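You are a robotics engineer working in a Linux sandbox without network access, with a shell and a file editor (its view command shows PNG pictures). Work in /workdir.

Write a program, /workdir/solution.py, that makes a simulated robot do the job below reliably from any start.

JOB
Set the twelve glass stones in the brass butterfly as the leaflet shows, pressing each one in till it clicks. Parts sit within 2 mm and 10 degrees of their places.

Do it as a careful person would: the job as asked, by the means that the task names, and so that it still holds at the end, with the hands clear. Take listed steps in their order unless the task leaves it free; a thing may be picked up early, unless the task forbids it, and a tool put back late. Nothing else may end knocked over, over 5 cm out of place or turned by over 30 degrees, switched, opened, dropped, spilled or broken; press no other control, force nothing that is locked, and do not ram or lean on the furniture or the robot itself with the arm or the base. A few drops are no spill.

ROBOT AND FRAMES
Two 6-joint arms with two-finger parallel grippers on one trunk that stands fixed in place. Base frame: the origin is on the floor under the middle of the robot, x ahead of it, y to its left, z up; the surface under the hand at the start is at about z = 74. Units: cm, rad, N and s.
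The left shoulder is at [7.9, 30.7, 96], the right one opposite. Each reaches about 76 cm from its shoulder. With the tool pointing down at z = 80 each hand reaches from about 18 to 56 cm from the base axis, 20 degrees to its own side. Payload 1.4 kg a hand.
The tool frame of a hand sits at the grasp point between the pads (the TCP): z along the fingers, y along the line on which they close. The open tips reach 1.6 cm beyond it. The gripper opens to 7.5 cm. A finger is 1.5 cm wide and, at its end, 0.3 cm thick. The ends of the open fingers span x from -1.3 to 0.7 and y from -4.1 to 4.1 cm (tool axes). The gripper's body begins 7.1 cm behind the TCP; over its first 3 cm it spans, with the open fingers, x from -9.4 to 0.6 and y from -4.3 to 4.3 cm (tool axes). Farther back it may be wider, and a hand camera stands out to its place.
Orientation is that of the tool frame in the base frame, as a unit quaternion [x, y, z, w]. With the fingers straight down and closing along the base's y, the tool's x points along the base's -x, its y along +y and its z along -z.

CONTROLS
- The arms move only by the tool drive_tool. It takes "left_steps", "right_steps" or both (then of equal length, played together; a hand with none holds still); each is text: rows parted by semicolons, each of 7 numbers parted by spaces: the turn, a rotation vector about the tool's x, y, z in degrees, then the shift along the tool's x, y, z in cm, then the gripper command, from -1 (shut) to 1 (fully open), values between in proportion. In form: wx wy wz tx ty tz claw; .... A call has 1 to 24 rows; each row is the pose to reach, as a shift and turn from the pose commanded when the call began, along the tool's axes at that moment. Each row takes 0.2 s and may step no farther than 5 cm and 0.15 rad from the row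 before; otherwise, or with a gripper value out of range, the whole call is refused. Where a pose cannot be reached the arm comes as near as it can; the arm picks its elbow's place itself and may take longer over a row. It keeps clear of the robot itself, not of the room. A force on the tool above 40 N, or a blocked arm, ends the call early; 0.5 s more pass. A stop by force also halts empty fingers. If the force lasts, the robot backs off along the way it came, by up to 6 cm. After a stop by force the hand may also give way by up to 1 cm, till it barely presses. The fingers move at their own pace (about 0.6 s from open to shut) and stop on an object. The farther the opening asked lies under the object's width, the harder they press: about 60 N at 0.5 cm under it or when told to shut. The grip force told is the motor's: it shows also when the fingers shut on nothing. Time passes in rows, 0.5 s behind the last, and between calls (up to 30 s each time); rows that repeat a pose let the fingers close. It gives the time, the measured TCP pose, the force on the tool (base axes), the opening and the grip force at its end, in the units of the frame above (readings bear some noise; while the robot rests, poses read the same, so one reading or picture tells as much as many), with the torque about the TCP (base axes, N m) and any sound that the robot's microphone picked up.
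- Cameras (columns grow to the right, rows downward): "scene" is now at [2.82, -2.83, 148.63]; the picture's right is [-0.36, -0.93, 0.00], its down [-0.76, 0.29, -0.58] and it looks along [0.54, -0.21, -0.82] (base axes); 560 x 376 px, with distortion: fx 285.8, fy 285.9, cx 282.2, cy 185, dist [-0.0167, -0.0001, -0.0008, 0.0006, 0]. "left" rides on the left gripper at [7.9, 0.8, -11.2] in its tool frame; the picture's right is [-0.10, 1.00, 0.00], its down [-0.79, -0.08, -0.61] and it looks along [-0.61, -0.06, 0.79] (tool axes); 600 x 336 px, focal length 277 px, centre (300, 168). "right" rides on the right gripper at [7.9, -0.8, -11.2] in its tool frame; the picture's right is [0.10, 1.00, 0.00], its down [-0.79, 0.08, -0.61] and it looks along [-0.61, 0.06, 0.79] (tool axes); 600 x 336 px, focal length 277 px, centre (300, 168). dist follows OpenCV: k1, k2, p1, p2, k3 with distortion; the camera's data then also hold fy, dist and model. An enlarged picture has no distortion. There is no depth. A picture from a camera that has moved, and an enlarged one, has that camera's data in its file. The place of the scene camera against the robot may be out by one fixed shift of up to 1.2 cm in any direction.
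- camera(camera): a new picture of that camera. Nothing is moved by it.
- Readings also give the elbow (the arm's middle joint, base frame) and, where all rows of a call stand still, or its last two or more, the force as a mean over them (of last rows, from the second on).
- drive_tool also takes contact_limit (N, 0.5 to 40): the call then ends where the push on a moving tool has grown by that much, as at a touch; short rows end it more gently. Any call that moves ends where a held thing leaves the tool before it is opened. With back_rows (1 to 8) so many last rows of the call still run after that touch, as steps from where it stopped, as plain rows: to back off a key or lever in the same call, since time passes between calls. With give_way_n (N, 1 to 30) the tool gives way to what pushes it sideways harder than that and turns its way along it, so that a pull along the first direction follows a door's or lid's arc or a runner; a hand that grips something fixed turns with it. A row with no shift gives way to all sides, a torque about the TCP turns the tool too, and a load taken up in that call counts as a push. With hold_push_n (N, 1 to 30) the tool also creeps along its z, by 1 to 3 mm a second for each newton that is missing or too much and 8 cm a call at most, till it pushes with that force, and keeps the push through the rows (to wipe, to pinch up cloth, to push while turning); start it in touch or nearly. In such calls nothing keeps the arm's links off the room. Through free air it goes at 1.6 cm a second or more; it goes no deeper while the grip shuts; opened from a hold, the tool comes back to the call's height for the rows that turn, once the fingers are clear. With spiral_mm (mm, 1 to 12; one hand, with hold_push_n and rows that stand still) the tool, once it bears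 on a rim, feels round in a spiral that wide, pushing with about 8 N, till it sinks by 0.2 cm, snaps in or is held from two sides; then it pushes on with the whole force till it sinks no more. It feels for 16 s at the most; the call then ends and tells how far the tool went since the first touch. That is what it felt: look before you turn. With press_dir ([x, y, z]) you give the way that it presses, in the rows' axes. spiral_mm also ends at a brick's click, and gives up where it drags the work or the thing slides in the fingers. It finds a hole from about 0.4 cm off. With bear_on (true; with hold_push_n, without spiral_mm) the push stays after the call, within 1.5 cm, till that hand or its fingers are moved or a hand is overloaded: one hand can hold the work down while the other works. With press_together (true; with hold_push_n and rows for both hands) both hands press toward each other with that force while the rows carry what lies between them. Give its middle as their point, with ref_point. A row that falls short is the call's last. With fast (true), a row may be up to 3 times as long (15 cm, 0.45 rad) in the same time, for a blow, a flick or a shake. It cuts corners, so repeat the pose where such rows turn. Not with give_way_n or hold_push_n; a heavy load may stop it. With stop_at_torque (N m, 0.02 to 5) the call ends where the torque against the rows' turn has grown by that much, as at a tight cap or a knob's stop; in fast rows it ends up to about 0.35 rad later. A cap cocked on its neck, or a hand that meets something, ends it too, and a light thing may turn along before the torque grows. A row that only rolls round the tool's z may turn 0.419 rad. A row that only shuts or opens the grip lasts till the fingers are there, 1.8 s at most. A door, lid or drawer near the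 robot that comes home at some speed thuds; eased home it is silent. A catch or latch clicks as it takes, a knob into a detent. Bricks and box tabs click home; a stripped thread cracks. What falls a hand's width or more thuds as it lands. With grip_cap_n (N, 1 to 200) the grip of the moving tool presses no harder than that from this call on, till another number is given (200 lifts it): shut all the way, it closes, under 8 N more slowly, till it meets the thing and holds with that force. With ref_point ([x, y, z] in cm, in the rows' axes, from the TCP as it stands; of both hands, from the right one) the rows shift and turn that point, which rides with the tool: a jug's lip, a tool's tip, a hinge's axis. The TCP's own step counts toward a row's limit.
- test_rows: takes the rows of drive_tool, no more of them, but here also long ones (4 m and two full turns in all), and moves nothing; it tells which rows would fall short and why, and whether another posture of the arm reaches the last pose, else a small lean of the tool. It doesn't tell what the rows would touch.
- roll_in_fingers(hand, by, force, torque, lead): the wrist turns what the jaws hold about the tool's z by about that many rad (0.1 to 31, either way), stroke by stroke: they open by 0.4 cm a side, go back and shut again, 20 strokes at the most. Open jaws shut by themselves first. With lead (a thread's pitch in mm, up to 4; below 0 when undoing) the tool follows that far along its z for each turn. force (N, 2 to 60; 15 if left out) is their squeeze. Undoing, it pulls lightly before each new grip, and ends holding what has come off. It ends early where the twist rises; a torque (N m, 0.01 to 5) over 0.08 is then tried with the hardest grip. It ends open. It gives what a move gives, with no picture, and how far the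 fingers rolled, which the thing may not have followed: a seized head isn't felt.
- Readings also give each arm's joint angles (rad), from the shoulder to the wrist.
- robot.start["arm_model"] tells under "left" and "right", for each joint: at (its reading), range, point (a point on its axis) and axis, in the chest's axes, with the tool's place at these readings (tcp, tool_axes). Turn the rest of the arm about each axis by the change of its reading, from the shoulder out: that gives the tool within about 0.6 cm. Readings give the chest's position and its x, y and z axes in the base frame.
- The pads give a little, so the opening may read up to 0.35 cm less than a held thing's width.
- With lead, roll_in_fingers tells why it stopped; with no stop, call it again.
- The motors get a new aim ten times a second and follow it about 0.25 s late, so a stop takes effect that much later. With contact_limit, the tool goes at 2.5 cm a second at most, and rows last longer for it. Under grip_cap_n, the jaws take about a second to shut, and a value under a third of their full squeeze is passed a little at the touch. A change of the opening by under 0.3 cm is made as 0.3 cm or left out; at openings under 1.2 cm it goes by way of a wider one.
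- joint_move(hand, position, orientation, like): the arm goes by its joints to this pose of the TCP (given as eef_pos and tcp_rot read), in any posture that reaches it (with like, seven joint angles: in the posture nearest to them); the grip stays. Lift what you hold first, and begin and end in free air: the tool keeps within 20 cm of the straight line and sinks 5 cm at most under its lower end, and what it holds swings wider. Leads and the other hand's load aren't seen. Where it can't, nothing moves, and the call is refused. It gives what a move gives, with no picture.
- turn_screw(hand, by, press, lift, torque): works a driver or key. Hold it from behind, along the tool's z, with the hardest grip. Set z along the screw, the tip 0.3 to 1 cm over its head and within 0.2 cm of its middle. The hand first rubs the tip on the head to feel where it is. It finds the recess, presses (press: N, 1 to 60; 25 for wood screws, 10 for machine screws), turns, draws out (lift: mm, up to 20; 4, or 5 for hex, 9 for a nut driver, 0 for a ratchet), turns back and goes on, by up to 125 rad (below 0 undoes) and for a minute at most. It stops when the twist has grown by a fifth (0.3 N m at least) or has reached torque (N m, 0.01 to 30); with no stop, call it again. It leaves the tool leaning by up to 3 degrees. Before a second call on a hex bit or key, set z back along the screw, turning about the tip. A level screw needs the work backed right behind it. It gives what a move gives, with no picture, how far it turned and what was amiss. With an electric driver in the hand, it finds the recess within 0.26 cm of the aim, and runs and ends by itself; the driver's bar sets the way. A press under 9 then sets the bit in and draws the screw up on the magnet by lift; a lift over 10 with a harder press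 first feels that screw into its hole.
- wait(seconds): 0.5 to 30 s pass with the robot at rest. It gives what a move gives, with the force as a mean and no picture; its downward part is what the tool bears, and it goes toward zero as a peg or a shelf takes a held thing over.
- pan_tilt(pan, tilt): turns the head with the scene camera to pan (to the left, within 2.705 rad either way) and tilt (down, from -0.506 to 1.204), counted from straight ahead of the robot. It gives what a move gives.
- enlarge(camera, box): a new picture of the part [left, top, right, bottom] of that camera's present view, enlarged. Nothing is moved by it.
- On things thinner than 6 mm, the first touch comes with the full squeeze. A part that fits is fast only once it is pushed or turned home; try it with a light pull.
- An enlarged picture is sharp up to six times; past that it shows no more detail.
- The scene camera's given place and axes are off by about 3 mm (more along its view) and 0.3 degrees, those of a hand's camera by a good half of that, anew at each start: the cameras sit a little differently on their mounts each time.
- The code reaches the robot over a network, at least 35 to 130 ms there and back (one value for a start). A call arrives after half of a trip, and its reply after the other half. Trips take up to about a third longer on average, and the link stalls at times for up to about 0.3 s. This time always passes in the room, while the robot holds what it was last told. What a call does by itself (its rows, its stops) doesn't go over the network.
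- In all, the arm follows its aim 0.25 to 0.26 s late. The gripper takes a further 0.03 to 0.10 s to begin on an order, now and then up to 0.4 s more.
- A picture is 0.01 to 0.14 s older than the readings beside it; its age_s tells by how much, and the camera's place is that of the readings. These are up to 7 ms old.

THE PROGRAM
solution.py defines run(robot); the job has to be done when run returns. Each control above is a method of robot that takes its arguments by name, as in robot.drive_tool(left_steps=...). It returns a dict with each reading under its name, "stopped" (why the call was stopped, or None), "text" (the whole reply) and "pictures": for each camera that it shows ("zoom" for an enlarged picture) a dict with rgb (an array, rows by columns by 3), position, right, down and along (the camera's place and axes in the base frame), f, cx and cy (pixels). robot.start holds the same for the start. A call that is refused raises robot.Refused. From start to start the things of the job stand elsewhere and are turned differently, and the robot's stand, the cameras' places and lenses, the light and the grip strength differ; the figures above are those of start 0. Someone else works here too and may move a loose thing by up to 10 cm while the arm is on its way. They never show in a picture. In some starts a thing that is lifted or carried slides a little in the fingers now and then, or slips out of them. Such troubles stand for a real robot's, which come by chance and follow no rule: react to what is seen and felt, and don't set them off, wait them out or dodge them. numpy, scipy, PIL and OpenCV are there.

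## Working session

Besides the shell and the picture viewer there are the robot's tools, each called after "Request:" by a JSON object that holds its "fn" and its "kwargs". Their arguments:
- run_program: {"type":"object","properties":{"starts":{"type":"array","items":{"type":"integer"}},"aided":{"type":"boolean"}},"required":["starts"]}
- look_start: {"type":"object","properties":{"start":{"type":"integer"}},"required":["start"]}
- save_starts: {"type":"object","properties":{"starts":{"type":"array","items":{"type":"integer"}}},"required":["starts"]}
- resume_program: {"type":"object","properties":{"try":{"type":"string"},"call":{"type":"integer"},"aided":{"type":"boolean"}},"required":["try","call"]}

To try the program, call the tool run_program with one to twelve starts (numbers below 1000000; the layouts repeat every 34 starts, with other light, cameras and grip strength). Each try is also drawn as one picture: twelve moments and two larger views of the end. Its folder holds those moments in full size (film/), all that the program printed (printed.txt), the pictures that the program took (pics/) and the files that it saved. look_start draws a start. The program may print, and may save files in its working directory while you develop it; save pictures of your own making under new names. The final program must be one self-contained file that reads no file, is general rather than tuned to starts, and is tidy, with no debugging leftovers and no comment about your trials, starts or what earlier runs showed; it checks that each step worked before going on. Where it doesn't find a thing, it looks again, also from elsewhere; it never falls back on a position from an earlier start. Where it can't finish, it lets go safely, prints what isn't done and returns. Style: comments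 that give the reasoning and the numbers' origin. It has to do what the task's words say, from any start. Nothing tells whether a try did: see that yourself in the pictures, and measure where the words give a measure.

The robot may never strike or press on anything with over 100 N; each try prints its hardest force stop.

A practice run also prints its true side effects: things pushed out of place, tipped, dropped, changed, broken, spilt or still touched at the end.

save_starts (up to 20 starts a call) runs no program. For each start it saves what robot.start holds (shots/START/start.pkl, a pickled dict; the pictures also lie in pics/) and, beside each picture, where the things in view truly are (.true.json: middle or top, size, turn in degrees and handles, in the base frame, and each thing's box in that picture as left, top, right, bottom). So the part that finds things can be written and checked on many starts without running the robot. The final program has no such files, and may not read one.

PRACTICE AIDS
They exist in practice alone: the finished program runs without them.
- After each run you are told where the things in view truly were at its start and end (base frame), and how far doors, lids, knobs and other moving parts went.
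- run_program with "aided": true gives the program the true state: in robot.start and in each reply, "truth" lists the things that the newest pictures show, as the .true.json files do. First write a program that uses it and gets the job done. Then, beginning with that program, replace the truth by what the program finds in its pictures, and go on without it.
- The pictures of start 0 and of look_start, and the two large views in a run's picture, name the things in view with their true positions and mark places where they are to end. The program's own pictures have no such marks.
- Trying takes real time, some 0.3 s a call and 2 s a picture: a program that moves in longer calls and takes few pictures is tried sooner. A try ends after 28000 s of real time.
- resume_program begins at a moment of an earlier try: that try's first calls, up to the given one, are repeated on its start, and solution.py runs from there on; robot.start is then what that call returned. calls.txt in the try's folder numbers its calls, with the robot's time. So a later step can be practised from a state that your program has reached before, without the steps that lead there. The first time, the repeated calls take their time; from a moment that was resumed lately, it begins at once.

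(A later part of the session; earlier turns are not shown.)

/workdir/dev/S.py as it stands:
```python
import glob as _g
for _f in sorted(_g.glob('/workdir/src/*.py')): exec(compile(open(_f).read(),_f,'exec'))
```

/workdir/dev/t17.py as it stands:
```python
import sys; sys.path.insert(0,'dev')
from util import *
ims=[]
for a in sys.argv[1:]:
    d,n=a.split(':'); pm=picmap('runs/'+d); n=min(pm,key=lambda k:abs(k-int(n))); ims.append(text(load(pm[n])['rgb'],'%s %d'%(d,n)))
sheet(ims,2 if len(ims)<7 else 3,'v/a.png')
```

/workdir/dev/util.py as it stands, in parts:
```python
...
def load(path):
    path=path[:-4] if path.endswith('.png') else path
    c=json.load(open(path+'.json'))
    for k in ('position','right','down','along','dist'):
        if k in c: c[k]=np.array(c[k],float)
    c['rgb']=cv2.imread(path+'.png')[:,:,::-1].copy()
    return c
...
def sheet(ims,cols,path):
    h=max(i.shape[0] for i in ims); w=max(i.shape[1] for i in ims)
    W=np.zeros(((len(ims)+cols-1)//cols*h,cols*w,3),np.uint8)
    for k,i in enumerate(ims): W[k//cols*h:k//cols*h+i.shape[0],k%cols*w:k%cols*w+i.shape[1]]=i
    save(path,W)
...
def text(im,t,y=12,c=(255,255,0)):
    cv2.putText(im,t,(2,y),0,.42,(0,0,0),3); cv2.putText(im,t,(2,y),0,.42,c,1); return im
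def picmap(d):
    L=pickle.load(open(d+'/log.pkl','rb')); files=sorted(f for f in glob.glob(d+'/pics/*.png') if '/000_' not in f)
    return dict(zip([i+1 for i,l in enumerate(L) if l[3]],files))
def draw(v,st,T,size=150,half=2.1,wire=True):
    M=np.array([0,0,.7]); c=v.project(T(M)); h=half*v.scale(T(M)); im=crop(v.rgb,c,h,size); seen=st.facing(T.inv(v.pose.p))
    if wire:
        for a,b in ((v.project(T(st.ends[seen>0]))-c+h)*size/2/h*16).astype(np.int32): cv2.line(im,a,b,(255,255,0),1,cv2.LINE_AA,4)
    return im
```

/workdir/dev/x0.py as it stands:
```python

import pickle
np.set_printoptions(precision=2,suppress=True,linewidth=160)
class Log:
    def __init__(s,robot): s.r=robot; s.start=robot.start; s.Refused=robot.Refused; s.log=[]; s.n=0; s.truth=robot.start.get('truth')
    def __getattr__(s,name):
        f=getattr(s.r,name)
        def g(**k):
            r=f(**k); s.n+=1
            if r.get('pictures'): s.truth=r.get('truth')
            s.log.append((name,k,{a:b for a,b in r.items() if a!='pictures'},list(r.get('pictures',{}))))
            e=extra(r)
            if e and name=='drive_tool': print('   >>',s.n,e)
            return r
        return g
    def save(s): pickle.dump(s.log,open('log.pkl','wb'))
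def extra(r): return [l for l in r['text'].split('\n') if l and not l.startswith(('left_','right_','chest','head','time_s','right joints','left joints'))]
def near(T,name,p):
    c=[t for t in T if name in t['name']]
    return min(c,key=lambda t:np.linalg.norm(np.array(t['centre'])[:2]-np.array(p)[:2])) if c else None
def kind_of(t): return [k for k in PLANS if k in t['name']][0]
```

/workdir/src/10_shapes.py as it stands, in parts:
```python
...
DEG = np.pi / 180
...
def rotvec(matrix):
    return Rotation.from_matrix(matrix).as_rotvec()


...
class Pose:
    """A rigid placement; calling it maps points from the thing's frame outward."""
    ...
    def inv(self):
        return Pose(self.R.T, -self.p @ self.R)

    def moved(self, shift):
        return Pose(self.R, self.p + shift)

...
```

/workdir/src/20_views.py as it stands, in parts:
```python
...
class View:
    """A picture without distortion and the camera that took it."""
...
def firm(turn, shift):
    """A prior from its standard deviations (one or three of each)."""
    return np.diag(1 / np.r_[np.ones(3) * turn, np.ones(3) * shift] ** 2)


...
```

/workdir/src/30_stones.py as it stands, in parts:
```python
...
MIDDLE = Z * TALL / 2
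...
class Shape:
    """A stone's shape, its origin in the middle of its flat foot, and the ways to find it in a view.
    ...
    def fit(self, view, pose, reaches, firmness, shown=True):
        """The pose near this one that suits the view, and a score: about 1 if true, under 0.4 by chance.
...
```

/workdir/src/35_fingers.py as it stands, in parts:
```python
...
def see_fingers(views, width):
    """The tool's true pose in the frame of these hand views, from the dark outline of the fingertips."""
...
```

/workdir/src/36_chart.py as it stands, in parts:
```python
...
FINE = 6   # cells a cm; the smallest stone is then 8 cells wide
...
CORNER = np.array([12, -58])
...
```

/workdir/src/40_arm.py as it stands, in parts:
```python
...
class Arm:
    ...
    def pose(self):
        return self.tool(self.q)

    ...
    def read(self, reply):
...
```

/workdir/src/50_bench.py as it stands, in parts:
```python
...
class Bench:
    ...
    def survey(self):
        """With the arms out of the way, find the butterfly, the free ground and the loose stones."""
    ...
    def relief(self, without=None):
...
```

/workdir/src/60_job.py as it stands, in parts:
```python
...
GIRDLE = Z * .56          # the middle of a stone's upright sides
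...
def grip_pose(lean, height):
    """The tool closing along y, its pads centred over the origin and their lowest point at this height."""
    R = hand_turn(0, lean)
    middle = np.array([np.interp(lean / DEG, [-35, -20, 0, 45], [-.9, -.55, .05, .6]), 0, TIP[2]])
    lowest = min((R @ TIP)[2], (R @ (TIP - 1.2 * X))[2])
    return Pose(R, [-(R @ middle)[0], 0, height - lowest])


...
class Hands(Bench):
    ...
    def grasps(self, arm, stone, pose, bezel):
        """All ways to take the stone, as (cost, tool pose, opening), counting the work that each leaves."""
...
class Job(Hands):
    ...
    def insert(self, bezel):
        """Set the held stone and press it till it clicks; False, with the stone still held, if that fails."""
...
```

```bash
cd /workdir; sed -i "s/            if e and name=='drive_tool': print('   >>',s.n,e)/            e=[x for x in e if not x.startswith('stops so far')]\n            if e and name=='drive_tool': print('   >>',s.n,e)/" dev/x0.py; grep -v "stops so far: 1, the hardest at 40 N'\]$" runs/013_start4/printed.txt | cut -c1-170 | head -215
```

```text
#7 butterfly 0.8 996 [ 51.58 -19.86  73.4 ] -88.79489084211424
#16   stone blue [36.    6.67] 1.0
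#16   stone blue [26.67 -0.67] 1.0
#16   stone green [ 44.33 -25.33] 0.99
#16   stone red [ 34.   -14.67] 0.96
#16   stone pink [61.   2.5] 0.96
#16   stone pink [33.33 -8.17] 0.95
#16   stone red [48.33  9.  ] 0.95
#16   stone purple [ 26.17 -20.33] 0.92
#16   stone black [44.83 -2.5 ] 0.92
#16   stone green [ 31. -36.] 0.89
#16   stone white [35.5 15. ] 0.72
#16   stone white [ 23.67 -30.83] 0.71
#16 span 55.3 -> 55.3 [0. 0. 0.] turn 0 []
#16 == bezel 0 black
#26 calibrated right 5 [ 0.3 -0.   0.3 -4.3 -1.5 -2.6] [-2.18 -0.27 -0.44] [-0.17  0.05 -0.1 ] 0.8
#29  found black [45.09 -2.41 73.89] tilt 1 score 1.04 colour 1.00 TRUE [45.5 -1.9 74.7] 0
#30   grasp cost 0.0 lean 13 q [ 0.59  1.04  1.14  0.82  0.11 -0.3 ] width 1.3
#33   again [ 0.16 -0.15  0.12] tilt 1 score 0.73
#35   width 1.22 [ 0.03  0.08 -0.05]
#37   held [ 0.16 -0.01 -0.17] rot [-1. -0. -0.] score 1.82
#37   seating cost 0.0 lean 14 q [ 0.22  0.88  1.4   0.71 -0.03  0.25]
#41   held [ 0.05 -0.06 -0.08] rot [-1.  1. -0.] score 1.54
#41   sight 1065 [ 0.05 -0.07  0.07] [ 0.1 -0.1  0. ]
   >> 45 ['heard: snap']
#45    press 10 True [-0.9, 0.8, 14.2] [-0.38 -0.17  0.18]
#46   attempt 0 clicked True
#49 == bezel 1 purple
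#52  found purple [ 27.08 -19.15  74.69] tilt 2 score 0.10 colour 0.00 TRUE [ 30.6 -22.3  75.5] 0
Looking afresh: the purple stone is not where it was seen.
#56 butterfly 0.81 982 [ 51.52 -19.87  73.4 ] -88.75277302689648
#65   stone blue [36.    6.67] 1.0
#65   stone blue [26.67 -0.67] 1.0
#65   stone green [ 44.17 -25.33] 0.99
#65   stone red [ 34.   -14.67] 0.96
#65   stone pink [61.   2.5] 0.96
#65   stone pink [33.33 -8.17] 0.95
#65   stone red [48.33  9.  ] 0.95
#65   stone purple [ 30.5  -23.17] 0.91
#65   stone green [ 31.   -35.83] 0.89
#65   stone white [35.5 15. ] 0.72
#65   stone white [ 23.67 -30.83] 0.71
#69  found purple [ 29.92 -22.99  74.72] tilt 1 score 0.95 colour 1.00 TRUE [ 30.6 -22.3  75.5] 0
#70   grasp cost 0.5 lean 13 q [ 0.27  0.32  2.4   0.27  0.08 -0.17] width 1.6
#73   again [-0.04 -0.04 -0.03] tilt 1 score 0.96
#81   width 1.48 [-0.09  0.09 -0.02]
#83   held [-0.04 -0.    0.  ] rot [0. 0. 0.] score 1.67
#83   seating cost 0.1 lean 14 q [ 0.2   1.04  1.08  0.86 -0.01  0.23]
#88   held [ 0.06 -0.03  0.03] rot [-0.  0.  0.] score 1.21
#88   sight 910 [0.64 0.04 0.21] [ 0.2 -0.2  0.1]
#95    press 10 False [4.5, 0.6, 12.7] [-0.12 -0.21  0.11]
   >> 96 ['heard: snap']
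#96    press 16 True [1.5, 0.3, 18.7] [-0.24 -0.2  -0.05]
#97   attempt 0 clicked True
#100 == bezel 2 blue
#103  found blue [35.61  6.62 74.62] tilt 27 score 1.09 colour 1.00 TRUE [36.4  7.2 75.2] 26
#104   grasp cost 0.5 lean 9 q [ 0.83  1.06  1.06  0.99 -0.09  0.9 ] width 2.7
#108   again [ 0.43 -0.11 -0.06] tilt 27 score 1.03
#116   width 2.66 [ 0.04 -0.02 -0.11]
#118   held [-0.06 -0.   -0.03] rot [1. 0. 1.] score 1.23
#118   no seating inf
#119   put down at [40.   -6.   73.72] lean 34 tilt 2 cost 1.1
#130  found blue [40.06 -5.92 73.91] tilt 1 score 1.36 colour 1.00 TRUE [40.7 -5.1 74.7] 0
#131   grasp cost 0.1 lean 21 q [0.59 0.71 1.78 0.34 0.03 0.04] width 2.7
#134   again [ 0.01 -0.   -0.01] tilt 0 score 1.17
#142   width 2.66 [-0.03  0.09  0.  ]
#144   held [ 0.02  0.01 -0.02] rot [-0. -0. -0.] score 1.39
#144   seating cost 0.0 lean 22 q [ 0.3   1.02  1.14  0.67 -0.01  0.12]
#149   held [0. 0. 0.] rot [0. 0. 0.] score 0.85
#149   sight 619 [-0.05 -0.1   0.2 ] [ 0.2 -0.2 -0.1]
#156    press 10 False [0.8, 0.1, 13.9] [-0.27 -0.15  0.07]
   >> 157 ['heard: snap']
#157    press 16 True [-0.3, 0.3, 18.5] [-0.48 -0.21 -0.12]
#158   attempt 0 clicked True
#161 == bezel 3 blue
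#164  found blue [26.13 -0.64 74.8 ] tilt 1 score 1.17 colour 1.00 TRUE [26.9  0.  75.5] 0
#165   grasp cost 0.0 lean 17 q [ 0.91  0.55  2.02  0.36  0.13 -0.28] width 2.7
#168   again [ 0.03 -0.06 -0.07] tilt 1 score 1.07
#171   width 2.66 [ 0.07  0.03 -0.03]
#173   held [ 0.01 -0.02 -0.06] rot [-0. -0.  0.] score 1.43
#173   seating cost 0.0 lean 18 q [ 0.09  1.01  1.14  0.75  0.06 -0.07]
#177   held [-0.    0.04  0.01] rot [-0.  0. -0.] score 0.94
#177   sight 843 [ 0.01 -0.06  0.25] [ 0.1 -0.2 -0.2]
#184    press 10 False [3.7, 0.3, 14.0] [-0.26  0.    0.06]
   >> 185 ['heard: snap']
#185    press 16 True [-1.4, -0.2, 17.7] [-0.39 -0.08 -0.09]
#186   attempt 0 clicked True
#189 == bezel 4 pink
#201 calibrated left 5 [-0.9  0.1  0.3 -1.   2.6  0.7] [ 0.06 -0.6  -0.85] [-0.07  0.13 -0.08] 0.9
#204  found pink [61.97  2.73 73.79] tilt 2 score 1.22 colour 0.99 TRUE [61.7  3.3 74.7] 0
#205   grasp cost 6.6 lean 42 q [-0.52  1.22  0.88  0.44  0.39 -0.56] width 1.8
#208   again [-0.27 -0.3   0.01] tilt 0 score 0.85
#211   width 1.71 [ 0.08 -0.01  0.03]
#213   held [ 0.13 -0.01 -0.14] rot [ 0. -0.  0.] score 1.15
#213   no seating inf
#214   put down at [30.   -2.   74.49] lean 42 tilt 1 cost 1.9
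#228  found pink [29.36 -2.42 74.81] tilt 1 score 1.16 colour 1.00 TRUE [30.2 -1.7 75.5] 0
#229   grasp cost 0.5 lean 34 q [ 0.69  0.52  2.13  0.23  0.52 -0.9 ] width 1.8
#232   again [ 0.1   0.07 -0.12] tilt 1 score 0.71
#240   width 1.71 [ 0.03 -0.06 -0.01]
#242   held [ 0.13 -0.02 -0.15] rot [-0.  2.  0.] score 0.98
#242   seating cost 0.3 lean 35 q [ 0.39  1.03  1.19  0.42 -0.19  0.35]
#248   held [ 0.17 -0.09  0.04] rot [-0. -0.  0.] score 0.79
#248   sight 337 [-0.26  0.14  0.03] [-0.  -0.2  0.5]
   >> 255 ['heard: snap']
#255    press 10 True [-1.5, -1.9, 12.0] [-0.35 -0.17 -0.1 ]
#256   attempt 0 clicked True
#259 == bezel 5 pink
#262  found pink [32.75 -8.22 74.75] tilt 1 score 1.04 colour 1.00 TRUE [33.5 -7.5 75.5] 0
#263   grasp cost 0.5 lean 30 q [ 0.51  0.57  2.    0.54  0.53 -1.32] width 1.8
#266   again [ 0.15 -0.08 -0.06] tilt 1 score 0.75
#270   width 1.71 [-0.04  0.02  0.06]
#272   held [ 0.08 -0.06 -0.13] rot [-0.  1.  0.] score 0.96
#272   seating cost 0.2 lean 31 q [0.02 0.94 1.34 0.4  0.02 0.04]
#278   held [0. 0. 0.] rot [0. 0. 0.] score 0.22
Looking afresh: the pink stone does not sit in the fingers as it should.
#279   put down at [ 48.  -36.   73.7] lean 30 tilt 1 cost 1.1
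#290 butterfly 0.68 891 [ 51.66 -19.76  73.4 ] -89.17680716786153
#299   stone green [ 44.17 -25.  ] 0.99
#299   stone pink [ 47.83 -35.67] 0.98
#299   stone red [ 34.   -14.67] 0.96
#299   stone red [48.33  9.  ] 0.95
#299   stone green [ 31.   -35.83] 0.89
#299   stone white [35.5 15. ] 0.72
#299   stone white [ 23.67 -30.83] 0.71
#303  found pink [ 47.91 -35.8   74.04] tilt 1 score 1.13 colour 1.00 TRUE [ 48.6 -35.   74.7] 0
#304   grasp cost 0.3 lean 26 q [-0.06  0.79  1.63  0.59 -0.37  1.13] width 1.8
#308   again [ 0.06  0.02 -0.07] tilt 1 score 1.23
#314   width 1.71 [ 0.01 -0.03 -0.02]
#316   held [ 0.01 -0.04 -0.05] rot [ 0.  1. -0.] score 1.18
#316   seating cost 0.1 lean 27 q [0.02 0.97 1.26 0.52 0.03 0.06]
#321   held [0. 0. 0.] rot [0. 0. 0.] score 0.44
#321   sight 411 [0.35 0.04 0.24] [-0.1 -0.4  0.1]
#327    press 10 False [-1.3, -1.0, 13.9] [-0.1  -0.17  0.3 ]
#328    press 16 False [-1.1, -0.7, 20.2] [-0.33 -0.22  0.22]
#329    press 22 False [-1.9, -0.5, 25.8] [-0.76 -0.19 -0.16]
#330    press 28 False [-6.2, 1.4, 31.0] [-1.1  -0.43 -0.6 ]
#331   attempt 0 clicked False
#334   held [ 0.14  0.08 -0.08] rot [-0. -0.  0.] score 0.57
#334   sight 398 [0.06 0.06 0.26] [ 0.2 -0.4 -0. ]
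#341    press 10 False [2.0, -1.1, 14.4] [-0.12 -0.21  0.31]
#342    press 16 False [-0.2, -0.3, 20.3] [-0.31 -0.12  0.22]
#343    press 22 False [-0.4, -0.6, 26.1] [-0.74 -0.2  -0.03]
#344    press 28 False [-0.4, 0.9, 30.6] [-1.11 -0.28 -0.6 ]
#345   attempt 1 clicked False
#349   held [-0.04 -0.08 -0.02] rot [-0. -0. -0.] score 0.93
#349   sight 393 [0.52 0.72 1.11] [ 0.3 -0.6  0.3]
   >> 356 ['heard: snap']
#356    press 10 True [1.2, 0.0, 13.2] [-0.22  0.45  0.11]
#357   attempt 2 clicked True
   >> 360 ['stops so far: 1, the hardest at 40 N', 'stopped in row 2 (right hand): the force on the tool passed its limit at 40 N (the readings are from after the stop); 
Looking afresh: stopped in row 2 (right hand): the force on the tool passed its limit at 40 N (the readings are from after the stop); the commanded pose is now the measur
#367 butterfly 0.66 879 [ 51.65 -19.78  73.4 ] -89.41719239555144
#376   stone green [ 44.   -24.67] 0.98
#376   stone red [ 34.   -14.67] 0.96
#376   stone red [48.33  9.  ] 0.95
#376   stone green [ 31.   -35.83] 0.89
#376   stone white [35.5 15. ] 0.72
#376   stone white [ 23.67 -30.83] 0.71
Looking afresh: no pink stone is to be seen.
#383 butterfly 0.66 877 [ 51.65 -19.78  73.4 ] -89.41770500130878
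#392   stone green [ 44.   -24.67] 0.98
#392   stone red [ 34.   -14.67] 0.96
#392   stone red [48.33  9.  ] 0.95
#392   stone green [ 31.   -35.83] 0.89
#392   stone white [35.5 15. ] 0.72
#392   stone white [ 23.67 -30.83] 0.71
Looking afresh: no pink stone is to be seen.
#399 butterfly 0.66 877 [ 51.65 -19.78  73.4 ] -89.41862718662169
#408   stone green [ 44.   -24.67] 0.98
#408   stone red [ 34.   -14.67] 0.96
#408   stone red [48.33  9.  ] 0.95
#408   stone green [ 31. -36.] 0.89
#408   stone white [35.5 15. ] 0.72
#408   stone white [ 23.67 -30.83] 0.71
Looking afresh: no pink stone is to be seen.
#415 butterfly 0.66 878 [ 51.65 -19.78  73.4 ] -89.41892454798743
#424   stone green [ 44.   -24.67] 0.98
#424   stone red [ 34.   -14.67] 0.96
#424   stone red [48.33  9.  ] 0.95
#424   stone green [ 31.   -35.83] 0.89
#424   stone white [35.5 15. ] 0.72
#424   stone white [ 23.67 -30.83] 0.71
Looking afresh: no pink stone is to be seen.
#431 butterfly 0.66 878 [ 51.65 -19.78  73.4 ] -89.41900410906663
#440   stone green [ 44.   -24.67] 0.98
#440   stone red [ 34.   -14.67] 0.96
#440   stone red [48.33  9.  ] 0.95
#440   stone green [ 31. -36.] 0.89
#440   stone white [35.5 15. ] 0.72
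#440   stone white [ 23.67 -30.83] 0.71
Looking afresh: no pink stone is to be seen.
#447 butterfly 0.66 877 [ 51.65 -19.78  73.4 ] -89.4184424985052
#456   stone green [ 44.   -24.67] 0.98
#456   stone red [ 34.   -14.67] 0.96
#456   stone red [48.33  9.  ] 0.95
#456   stone green [ 31. -36.] 0.89
#456   stone white [35.5 15. ] 0.72
#456   stone white [ 23.67 -30.83] 0.71
Looking afresh: no pink stone is to be seen.
#463 butterfly 0.66 877 [ 51.65 -19.78  73.4 ] -89.4184113886616
#472   stone green [ 44.   -24.67] 0.98
#472   stone red [ 34.   -14.67] 0.96
#472   stone red [48.33  9.  ] 0.95
#472   stone green [ 31.   -35.83] 0.89
#472   stone white [35.5 15. ] 0.72
#472   stone white [ 23.67 -30.83] 0.71
Looking afresh: no pink stone is to be seen.
#479 butterfly 0.66 877 [ 51.65 -19.78  73.4 ] -89.41864510028535
#488   stone green [ 44.   -24.67] 0.98
#488   stone red [ 34.   -14.67] 0.96
#488   stone red [48.33  9.  ] 0.95
#488   stone green [ 31.   -35.83] 0.89
#488   stone white [35.5 15. ] 0.72
#488   stone white [ 23.67 -30.83] 0.71
```

```bash
cd /workdir; python3 - <<'E'
import pickle,numpy as np
L=pickle.load(open('runs/013_start4/log.pkl','rb'))
for n in list(range(326,333))+list(range(343,350))+list(range(354,362)):
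    name,k,r,p=L[n-1]
    rows=k.get('right_steps','').split(';')
    print(n,name,len(rows),[round(float(x),2) for x in rows[-1].split()],r.get('right_eef_pos'),r.get('right_force'),r.get('right_grip_width'),r['time_s'], [l[:200] for l in r['text'].split('\n') if l and not l.startswith(('left_','right_','chest','head','time_s','right joints','left joints','stops so'))] if name=='drive_tool' else '')
E
python3 dev/t17.py 013_start4:248 013_start4:278 013_start4:277 013_start4:321 013_start4:349 013_start4:945
```

```text
326 drive_tool 23 [-6.91, 12.97, 3.8, 3.47, -0.38, 1.56, -1.0] [58.44, -28.6, 76.36] [-2.7, 0.8, 5.0] 1.71 507.4 []
327 drive_tool 4 [0.72, 7.98, 0.22, 4.75, -0.18, 1.82, -1.0] [58.27, -28.55, 76.23] [-1.3, -1.0, 13.9] 1.71 508.8 []
328 drive_tool 4 [0.34, 6.08, 0.2, 3.34, -0.25, 1.5, -1.0] [58.06, -28.6, 76.16] [-1.1, -0.7, 20.2] 1.71 510.1 []
329 drive_tool 4 [0.38, 6.07, 0.16, 3.22, -0.23, 1.53, -1.0] [57.67, -28.56, 75.81] [-1.9, -0.5, 25.8] 1.71 511.5 []
330 drive_tool 4 [0.35, 6.07, 0.14, 3.1, -0.24, 1.55, -1.0] [57.36, -28.79, 75.39] [-6.2, 1.4, 31.0] 1.71 512.9 []
331 drive_tool 6 [-1.19, -27.85, -0.45, -12.26, 0.65, -11.67, -1.0] [58.47, -28.65, 76.36] [-5.0, -0.5, 3.9] 1.71 514.6 []
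332 drive_tool 3 [-1.12, -2.58, -0.17, -2.08, 0.87, -1.75, -1.0] [58.16, -28.38, 76.47] [-1.2, 0.0, -1.3] 1.71 515.8 []
343 drive_tool 4 [0.35, 5.99, 0.16, 3.18, -0.25, 1.55, -1.0] [57.88, -28.59, 75.95] [-0.4, -0.6, 26.1] 1.71 532.6 []
344 drive_tool 4 [0.37, 5.99, 0.12, 3.07, -0.22, 1.57, -1.0] [57.54, -28.66, 75.4] [-0.4, 0.9, 30.6] 1.71 534.0 []
345 drive_tool 6 [-1.19, -27.37, -0.31, -12.09, 0.76, -11.67, -1.0] [58.66, -28.52, 76.39] [-4.3, -0.1, 2.2] 1.71 535.7 []
346 drive_tool 24 [33.76, -3.17, 69.3, -0.37, 0.13, -0.94, -1.0] [57.77, -28.54, 77.12] [-10.9, -2.3, 0.9] 1.71 541.1 []
347 drive_tool 13 [6.15, 0.19, 12.26, -0.01, -0.69, -0.01, -1.0] [57.38, -28.63, 77.43] [5.2, 0.7, 2.7] 1.71 544.3 []Traceback (most recent call last):
  File "<stdin>", line 6, in <module>
KeyError: 'time_s'
```

View /workdir/v/a.png

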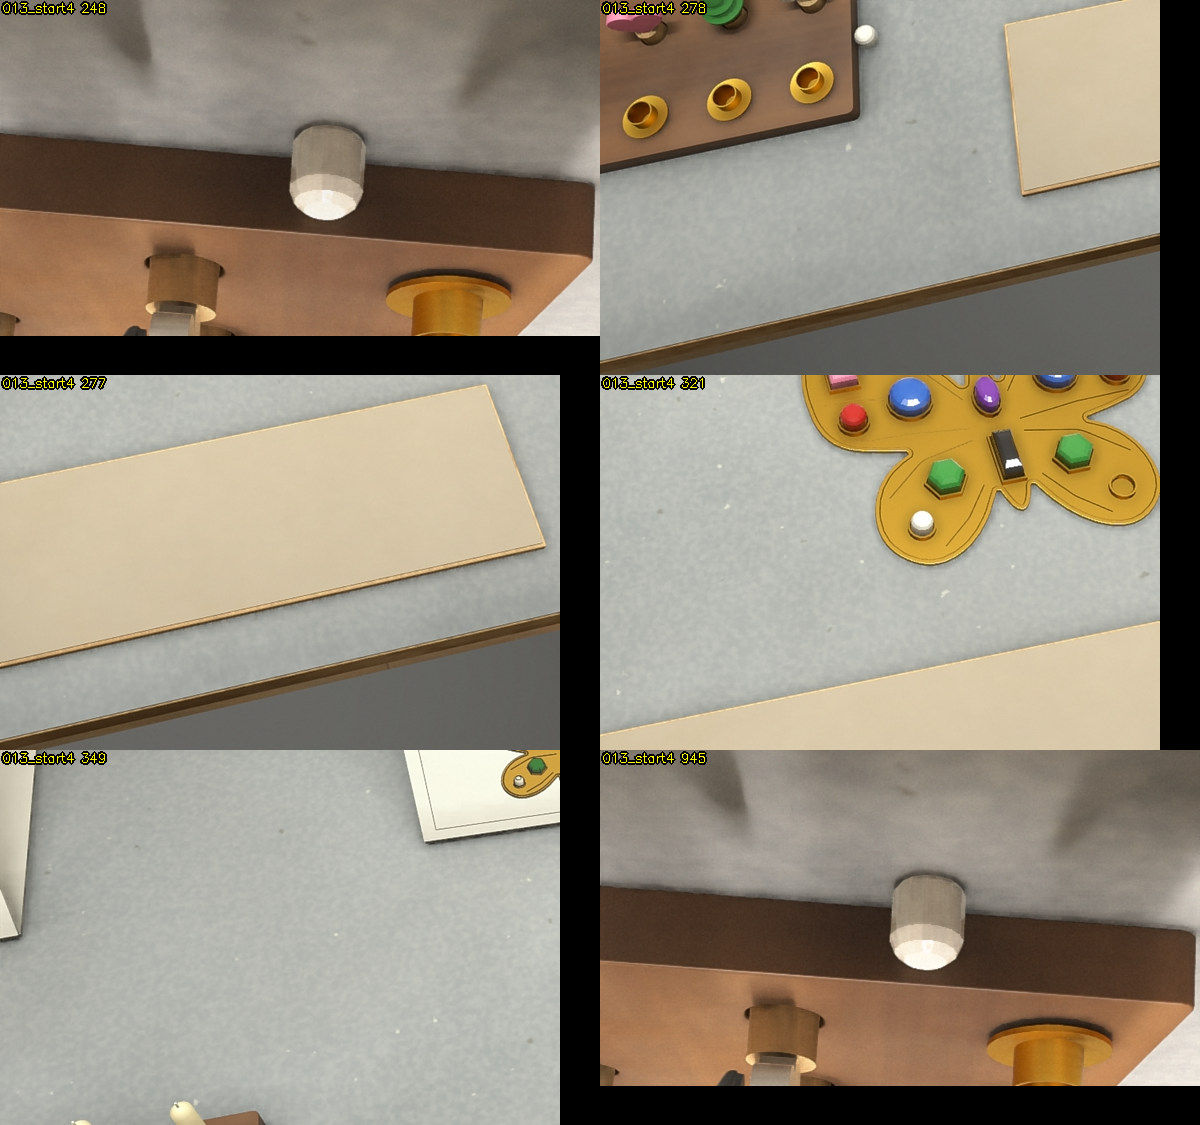

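```bash
cd /workdir; ls runs/013_start4/pics/*.png | wc -l; ls runs/013_start4/pics/*.png | sed -n '1,5p;100,103p;$p'; ls runs/013_start4; sed -n '1,12p' runs/013_start4/calls.txt | cut -c1-150; python3 - <<'E'
import pickle,numpy as np
L=pickle.load(open('runs/013_start4/log.pkl','rb'))
print(sum(1 for l in L if l[3]))
for n in list(range(346,348))+list(range(350,362)):
    name,k,r,p=L[n-1]
    if name!='drive_tool': continue
    rows=k.get('right_steps','').split(';')
    print(n,name,len(rows),[round(float(x),2) for x in rows[-1].split()],r.get('right_eef_pos'),r.get('right_force'),r.get('right_grip_width'),r['right_joint angles'], [l[:300] for l in r['text'].split('\n') if l and not l.startswith(('left_','right_','chest','head','time_s','right joints','left joints','stops so'))])
E
```

```text
458
runs/013_start4/pics/000_left.png
runs/013_start4/pics/000_right.png
runs/013_start4/pics/000_scene.png
runs/013_start4/pics/006_scene.png
runs/013_start4/pics/007_zoom.png
runs/013_start4/pics/168_zoom.png
runs/013_start4/pics/173_zoom.png
runs/013_start4/pics/174_zoom.png
runs/013_start4/pics/190_zoom.png
runs/013_start4/pics/998_zoom.png
calls.txt
film
film.png
log.pkl
pics
printed.txt
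solution.py
1 4.8 s drive_tool
2 10.2 s drive_tool
3 11.5 s drive_tool
4 12.6 s pan_tilt
5 12.7 s camera
6 12.7 s enlarge
7 12.8 s enlarge
8 13.0 s enlarge
9 13.0 s enlarge
10 13.1 s enlarge
11 13.1 s enlarge
12 13.2 s enlarge
455
346 drive_tool 24 [33.76, -3.17, 69.3, -0.37, 0.13, -0.94, -1.0] [57.77, -28.54, 77.12] [-10.9, -2.3, 0.9] 1.71 [0.086, 1.246, 0.0, 0.684, 1.204, 2.002, 1.445] []
347 drive_tool 13 [6.15, 0.19, 12.26, -0.01, -0.69, -0.01, -1.0] [57.38, -28.63, 77.43] [5.2, 0.7, 2.7] 1.71 [0.087, 1.344, 0.0, 0.478, 1.412, 2.007, 1.703] []
350 drive_tool 7 [-8.74, 9.48, 3.09, -0.05, 1.74, -1.83, -1.0] [58.39, -28.02, 77.07] [6.7, 0.2, -1.0] 1.71 [0.049, 1.143, 0.0, 0.88, 1.065, 1.862, 1.667] []
351 drive_tool 4 [-0.36, -0.57, 0.59, 0.18, 0.25, -0.16, -1.0] [58.49, -27.88, 77.13] [-0.8, -0.8, -0.7] 1.71 [0.052, 1.141, 0.0, 0.883, 1.059, 1.866, 1.672] []
352 drive_tool 4 [0.74, 0.45, -0.67, -0.26, -0.4, -0.09, -1.0] [58.31, -28.03, 77.27] [7.6, 0.5, -1.0] 1.71 [0.049, 1.134, 0.0, 0.888, 1.065, 1.862, 1.67] []
353 drive_tool 4 [-1.71, -0.36, 0.53, 0.11, 0.8, -0.53, -1.0] [58.61, -27.87, 77.59] [0.3, -0.9, -1.2] 1.71 [0.052, 1.133, 0.0, 0.883, 1.059, 1.862, 1.67] []
354 drive_tool 4 [2.63, -0.37, -0.39, 0.03, -1.15, 1.82, -1.0] [58.61, -28.03, 77.54] [-1.5, 1.2, 1.1] 1.71 [0.051, 1.136, 0.0, 0.876, 1.066, 1.866, 1.67] []
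355 drive_tool 24 [8.3, -8.37, -3.93, 0.84, -1.78, 1.47, -1.0] [57.5, -27.51, 77.19] [-0.4, -0.2, 5.4] 1.71 [0.101, 1.424, 0.0, 0.321, 1.496, 1.984, 1.716] []
356 drive_tool 4 [4.02, 1.56, -1.96, 1.46, -1.47, 2.78, -1.0] [57.42, -27.6, 76.95] [1.2, 0.0, 13.2] 1.71 [0.098, 1.429, 0.0, 0.319, 1.496, 1.981, 1.71] ['heard: snap']
357 drive_tool 4 [-5.79, -0.48, 2.29, -1.96, 1.57, -4.73, -1.0] [57.35, -28.08, 76.73] [-2.6, -1.6, -0.5] 1.71 [0.091, 1.456, 0.0, 0.278, 1.518, 1.984, 1.705] []
358 drive_tool 4 [0.44, -0.21, 0.01, -0.35, -0.05, 0.4, -1.0] [57.46, -27.7, 77.17] [0.8, 1.2, 1.1] 1.71 [0.096, 1.442, 0.0, 0.288, 1.515, 1.983, 1.71] []
359 drive_tool 2 [0.0, 0.0, 0.0, 0.0, 0.0, 0.0, -0.25] [57.46, -27.79, 77.12] [-0.7, 0.2, 0.0] 2.81 [0.094, 1.442, 0.0, 0.286, 1.515, 1.983, 1.707] []
360 drive_tool 7 [-2.9, 0.47, 1.1, -0.62, 0.85, -2.35, -0.25] [57.46, -27.69, 76.58] [5.2, 0.6, 1.7] 2.81 [0.098, 1.407, 0.0, 0.382, 1.454, 1.983, 1.71] ['stopped in row 2 (right hand): the force on the tool passed its limit at 40 N (the readings are from after the stop); the commanded pose is now the measured one']
361 drive_tool 4 [0.0, 0.0, 0.0, 0.0, 0.0, 0.0, -0.25] [57.45, -27.68, 76.57] [4.3, 0.2, -0.3] 2.81 [0.098, 1.407, 0.0, 0.382, 1.454, 1.983, 1.71] []
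```

```bash
cd /workdir; python3 - <<'E'
s=open('dev/util.py').read()
a=s.index('def picmap'); b=s.index('def draw')
s=s[:a]+'''def picmap(d):
    L=pickle.load(open(d+'/log.pkl','rb')); key=lambda f:int(f.split('/')[-1].split('_')[0]); files=sorted((f for f in glob.glob(d+'/pics/*.png') if '/000_' not in f),key=key)
    return dict(zip([i+1 for i,l in enumerate(L) if l[3]],files))
'''+s[b:]
open('dev/util.py','w').write(s)
E
python3 dev/t17.py 013_start4:248 013_start4:278 013_start4:272 013_start4:321 013_start4:349 013_start4:348
```

```text
(no output)
```

View /workdir/v/a.png

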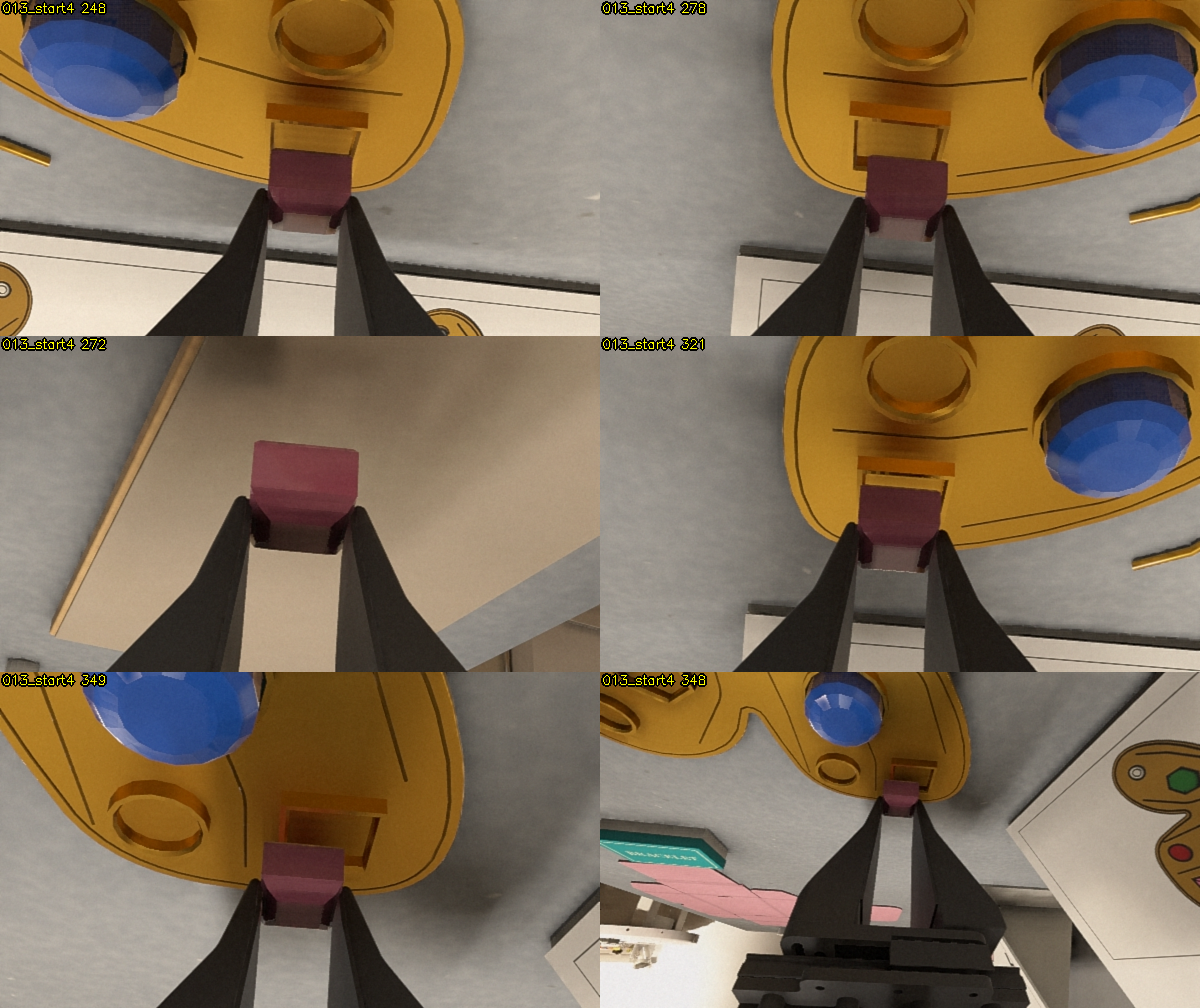

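```bash
cd /workdir; cat > dev/t24.py <<'E'
import sys; sys.path.insert(0,'dev')
from util import *
from S import *
d='runs/013_start4'; L=pickle.load(open(d+'/log.pkl','rb')); pm=picmap(d)
def toolview(n,mount=np.array([-.17,.05,-.1])):
    r=[l[2] for l in L[:n] if 'right_eef_pos' in l[2]][-1]
    v=View(load(pm[n])); v.pose=(Pose(Rot.from_quat(r['right_tcp_rot']).as_matrix(),r['right_eef_pos']).inv@v.pose).moved(mount); return v,r['right_grip_width']
sh=Shape('pink'); ims=[]
for n,lean in ((242,34),(248,34),(272,30),(278,30),(316,26),(321,26),(334,26),(349,26)):
    v,w=toolview(n); held=(Pose(p=GIRDLE)@grip_pose(lean*DEG,0)).inv; shown=np.abs(held(sh.points)[:,1])<w/2-.08
    T,sc=sh.fit(v,held,(.3,.2,.12,.08,.06,.06),firm(.05,.3),shown); print(n,T(MIDDLE)-held(MIDDLE),rotvec(T.R@held.R.T)/DEG,round(sc,2))
    ims+=[text(draw(v,sh,T,300,1.5),'%d %.2f'%(n,sc))]
sheet(ims,4,'v/a.png')
E
python3 dev/t24.py
```

```text
242 [ 0.057 -0.028 -0.11 ] [-0.415  0.936  0.07 ] 0.98
248 [ 0.184 -0.108 -0.006] [0.228 0.639 0.325] 0.83
272 [ 0.127 -0.061 -0.094] [-0.444  0.7    0.166] 0.95
278 [ 0.14  -0.001 -0.064] [-0.29  -0.35   0.163] 0.5
316 [ 0.026 -0.042 -0.08 ] [ 0.417  0.635 -0.388] 1.18
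321 [ 0.045  0.027 -0.03 ] [-0.015  0.312 -0.218] 0.71
334 [ 0.154  0.029 -0.145] [ 0.062  0.326 -0.25 ] 0.57
349 [ 0.11  -0.048 -0.145] [ 0.104  0.305 -0.283] 1.01
```

View /workdir/v/a.png

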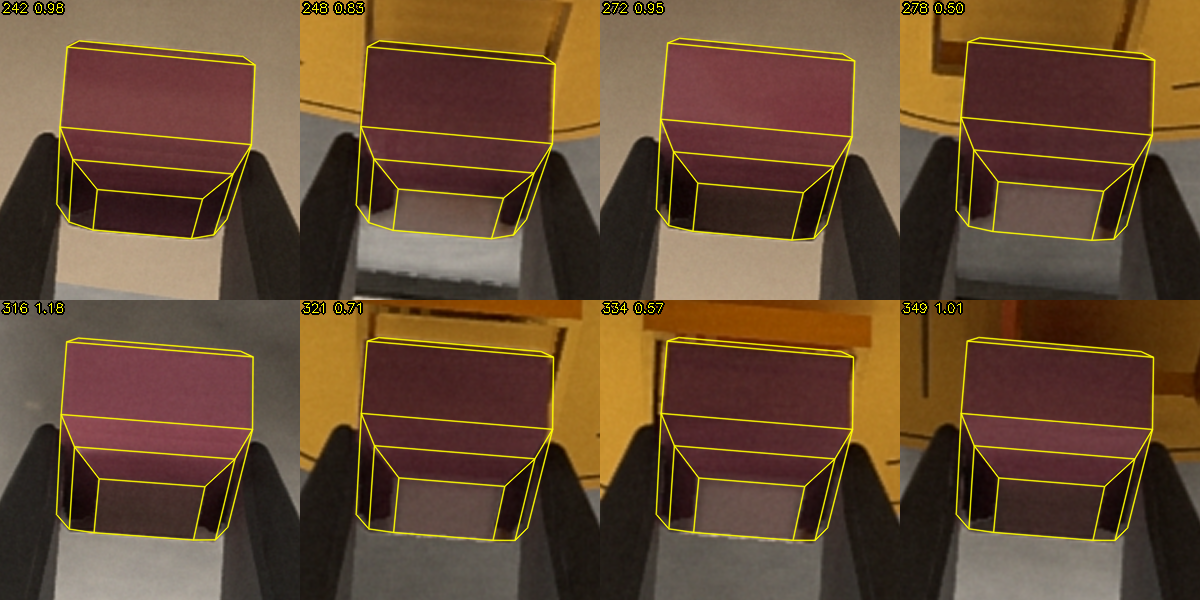

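```bash
cd /workdir; cat > dev/t24.py <<'E'
import sys; sys.path.insert(0,'dev')
from util import *
from S import *
d='runs/013_start4'; L=pickle.load(open(d+'/log.pkl','rb')); pm=picmap(d)
for n in (277,278): c=load(pm[n]); print({k:c[k] for k in c if k!='rgb'})
def toolview(n,mount=np.array([-.17,.05,-.1])):
    r=[l[2] for l in L[:n] if 'right_eef_pos' in l[2]][-1]
    v=View(load(pm[n])); v.pose=(Pose(Rot.from_quat(r['right_tcp_rot']).as_matrix(),r['right_eef_pos']).inv@v.pose).moved(mount); return v,r['right_grip_width']
sh=Shape('pink'); ims=[]; P=toolview(277)[0].pose
for n,lean in ((242,34),(248,34),(272,30),(278,30),(316,26),(321,26),(334,26),(349,26)):
    v,w=toolview(n); held=(Pose(p=GIRDLE)@grip_pose(lean*DEG,0)).inv; x,y,z=held(sh.points).T; shown=(np.abs(y)<w/2-.1)|(z>1.75)|(x>.8)
    print(v.pose.p,rotvec(v.pose.R@P.R.T)/DEG,end=' '); f=see_fingers([v],w)
    T,sc=sh.fit(v,held,(.3,.2,.12,.08,.06,.06),firm(.05,.3),shown); print(n,T(MIDDLE)-held(MIDDLE),rotvec(T.R@held.R.T)/DEG,round(sc,2),f.p)
E
python3 dev/t24.py
```

```text
{'position': array([ 46.55, -29.28,  83.47]), 'right': array([-0.079,  0.997, -0.005]), 'down': array([0.434, 0.039, 0.9  ]), 'along': array([ 0.897,  0.069, -0.436]), 'f': 276.9, 'cx': 300.0, 'cy': 168.0, 'age_s': 0.09}
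{'position': array([ 46.55, -29.28,  83.47]), 'right': array([-0.079,  0.997, -0.005]), 'down': array([0.435, 0.039, 0.9  ]), 'along': array([ 0.897,  0.069, -0.436]), 'f': 628.6, 'cx': 304.5, 'cy': 297.4, 'age_s': 0.073}
[  7.691  -0.743 -11.349] [-0.08  -0.1   -0.002] 242 [ 0.043 -0.041 -0.082] [0.611 0.981 0.67 ] 0.7 [ 0.053 -0.041 -0.12 ]
[  7.771  -0.793 -11.259] [0.022 0.096 0.113] 248 [ 0.169 -0.112  0.02 ] [-0.185  0.68  -0.034] 0.49 [ 0.169 -0.124 -0.01 ]
[  7.681  -0.778 -11.382] [-0.133  0.002  0.078] 272 [ 0.106 -0.063 -0.056] [-0.029  0.685  0.356] 0.77 [ 0.06  -0.076 -0.143]
[  7.695  -0.705 -11.352] [0.    0.003 0.   ] 278 [ 0.12  -0.026 -0.027] [ 0.312 -0.22   0.793] 0.34 [ 0.06  -0.016 -0.077]
[  7.678  -0.709 -11.358] [ 0.085 -0.012  0.071] 316 [-0.    -0.039 -0.039] [ 0.4    0.494 -0.553] 0.98 [ 0.055 -0.05  -0.111]
[  7.706  -0.699 -11.36 ] [-0.028  0.04   0.084] 321 [ 0.05   0.009 -0.04 ] [-0.587  0.346 -0.569] 0.43 [ 0.093 -0.019 -0.118]
[  7.767  -0.67  -11.372] [-0.016 -0.009  0.011] 334 [ 0.113  0.019 -0.076] [-0.087  0.246  0.15 ] 0.36 [ 0.119  0.02  -0.073]
[  7.746  -0.731 -11.391] [ 0.084 -0.015 -0.03 ] 349 [ 0.096 -0.046 -0.119] [-0.124  0.266 -0.371] 0.66 [ 0.11  -0.056 -0.124]
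```

```bash
cd /workdir; cat > dev/fake.py <<'E'
import sys; sys.path.insert(0,'dev')
from util import *
import S; from S import *
S.note=lambda *a:print(*a); S.truth=lambda *a:''; S.rel=lambda *a:''
class Fake:
    Refused=KeyError
    def __init__(s,start=0): s.start=pickle.load(open(f'shots/{start}/start.pkl','rb'))
    def test_rows(s,**k): return {'text':'ok'}
def surveyed(d,n):
    """the job after the survey whose butterfly zoom is call n"""
    pm=picmap(d); J=Job(Fake()); pics=iter([View(load(pm[k])) for k in sorted(pm) if n-1<=k<n+14])
    J.look=lambda *a:next(pics); J.lens=1
    for a in J.arms: a.parked=a.calibrated=True
    return J
E
cat > dev/t25.py <<'E'
from fake import *
J=surveyed('runs/013_start4',930); J.done=set(range(12))-{11}; J.survey(); st=J.loose[0]; st.middle=np.array([36.07,18.55,74.18])
R=J.relief(st); im=cv2.applyColorMap(np.uint8(np.clip((R.exact-J.level)*25,0,255)),cv2.COLORMAP_JET)
cv2.circle(im,tuple(int(v) for v in ((st.middle[:2]-CORNER)*FINE)[::-1]),4,(255,255,255),1)
cv2.imwrite('v/a.png',im[::-1,::-1]); print(np.unique(R.exact-J.level))
for a in J.arms: print(sorted(o[0] for o in J.grasps(a,st,Pose(p=st.middle-MIDDLE),11))[:3])
E
python3 dev/t25.py
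```

```text
butterfly 0.61 806 [ 51.553 -19.687  73.385] -89.19298725349395
  stone white [36.5   18.667] 0.34
[ 0.    0.42  0.72  0.8   1.82  8.   30.  ]
[]
[]
```

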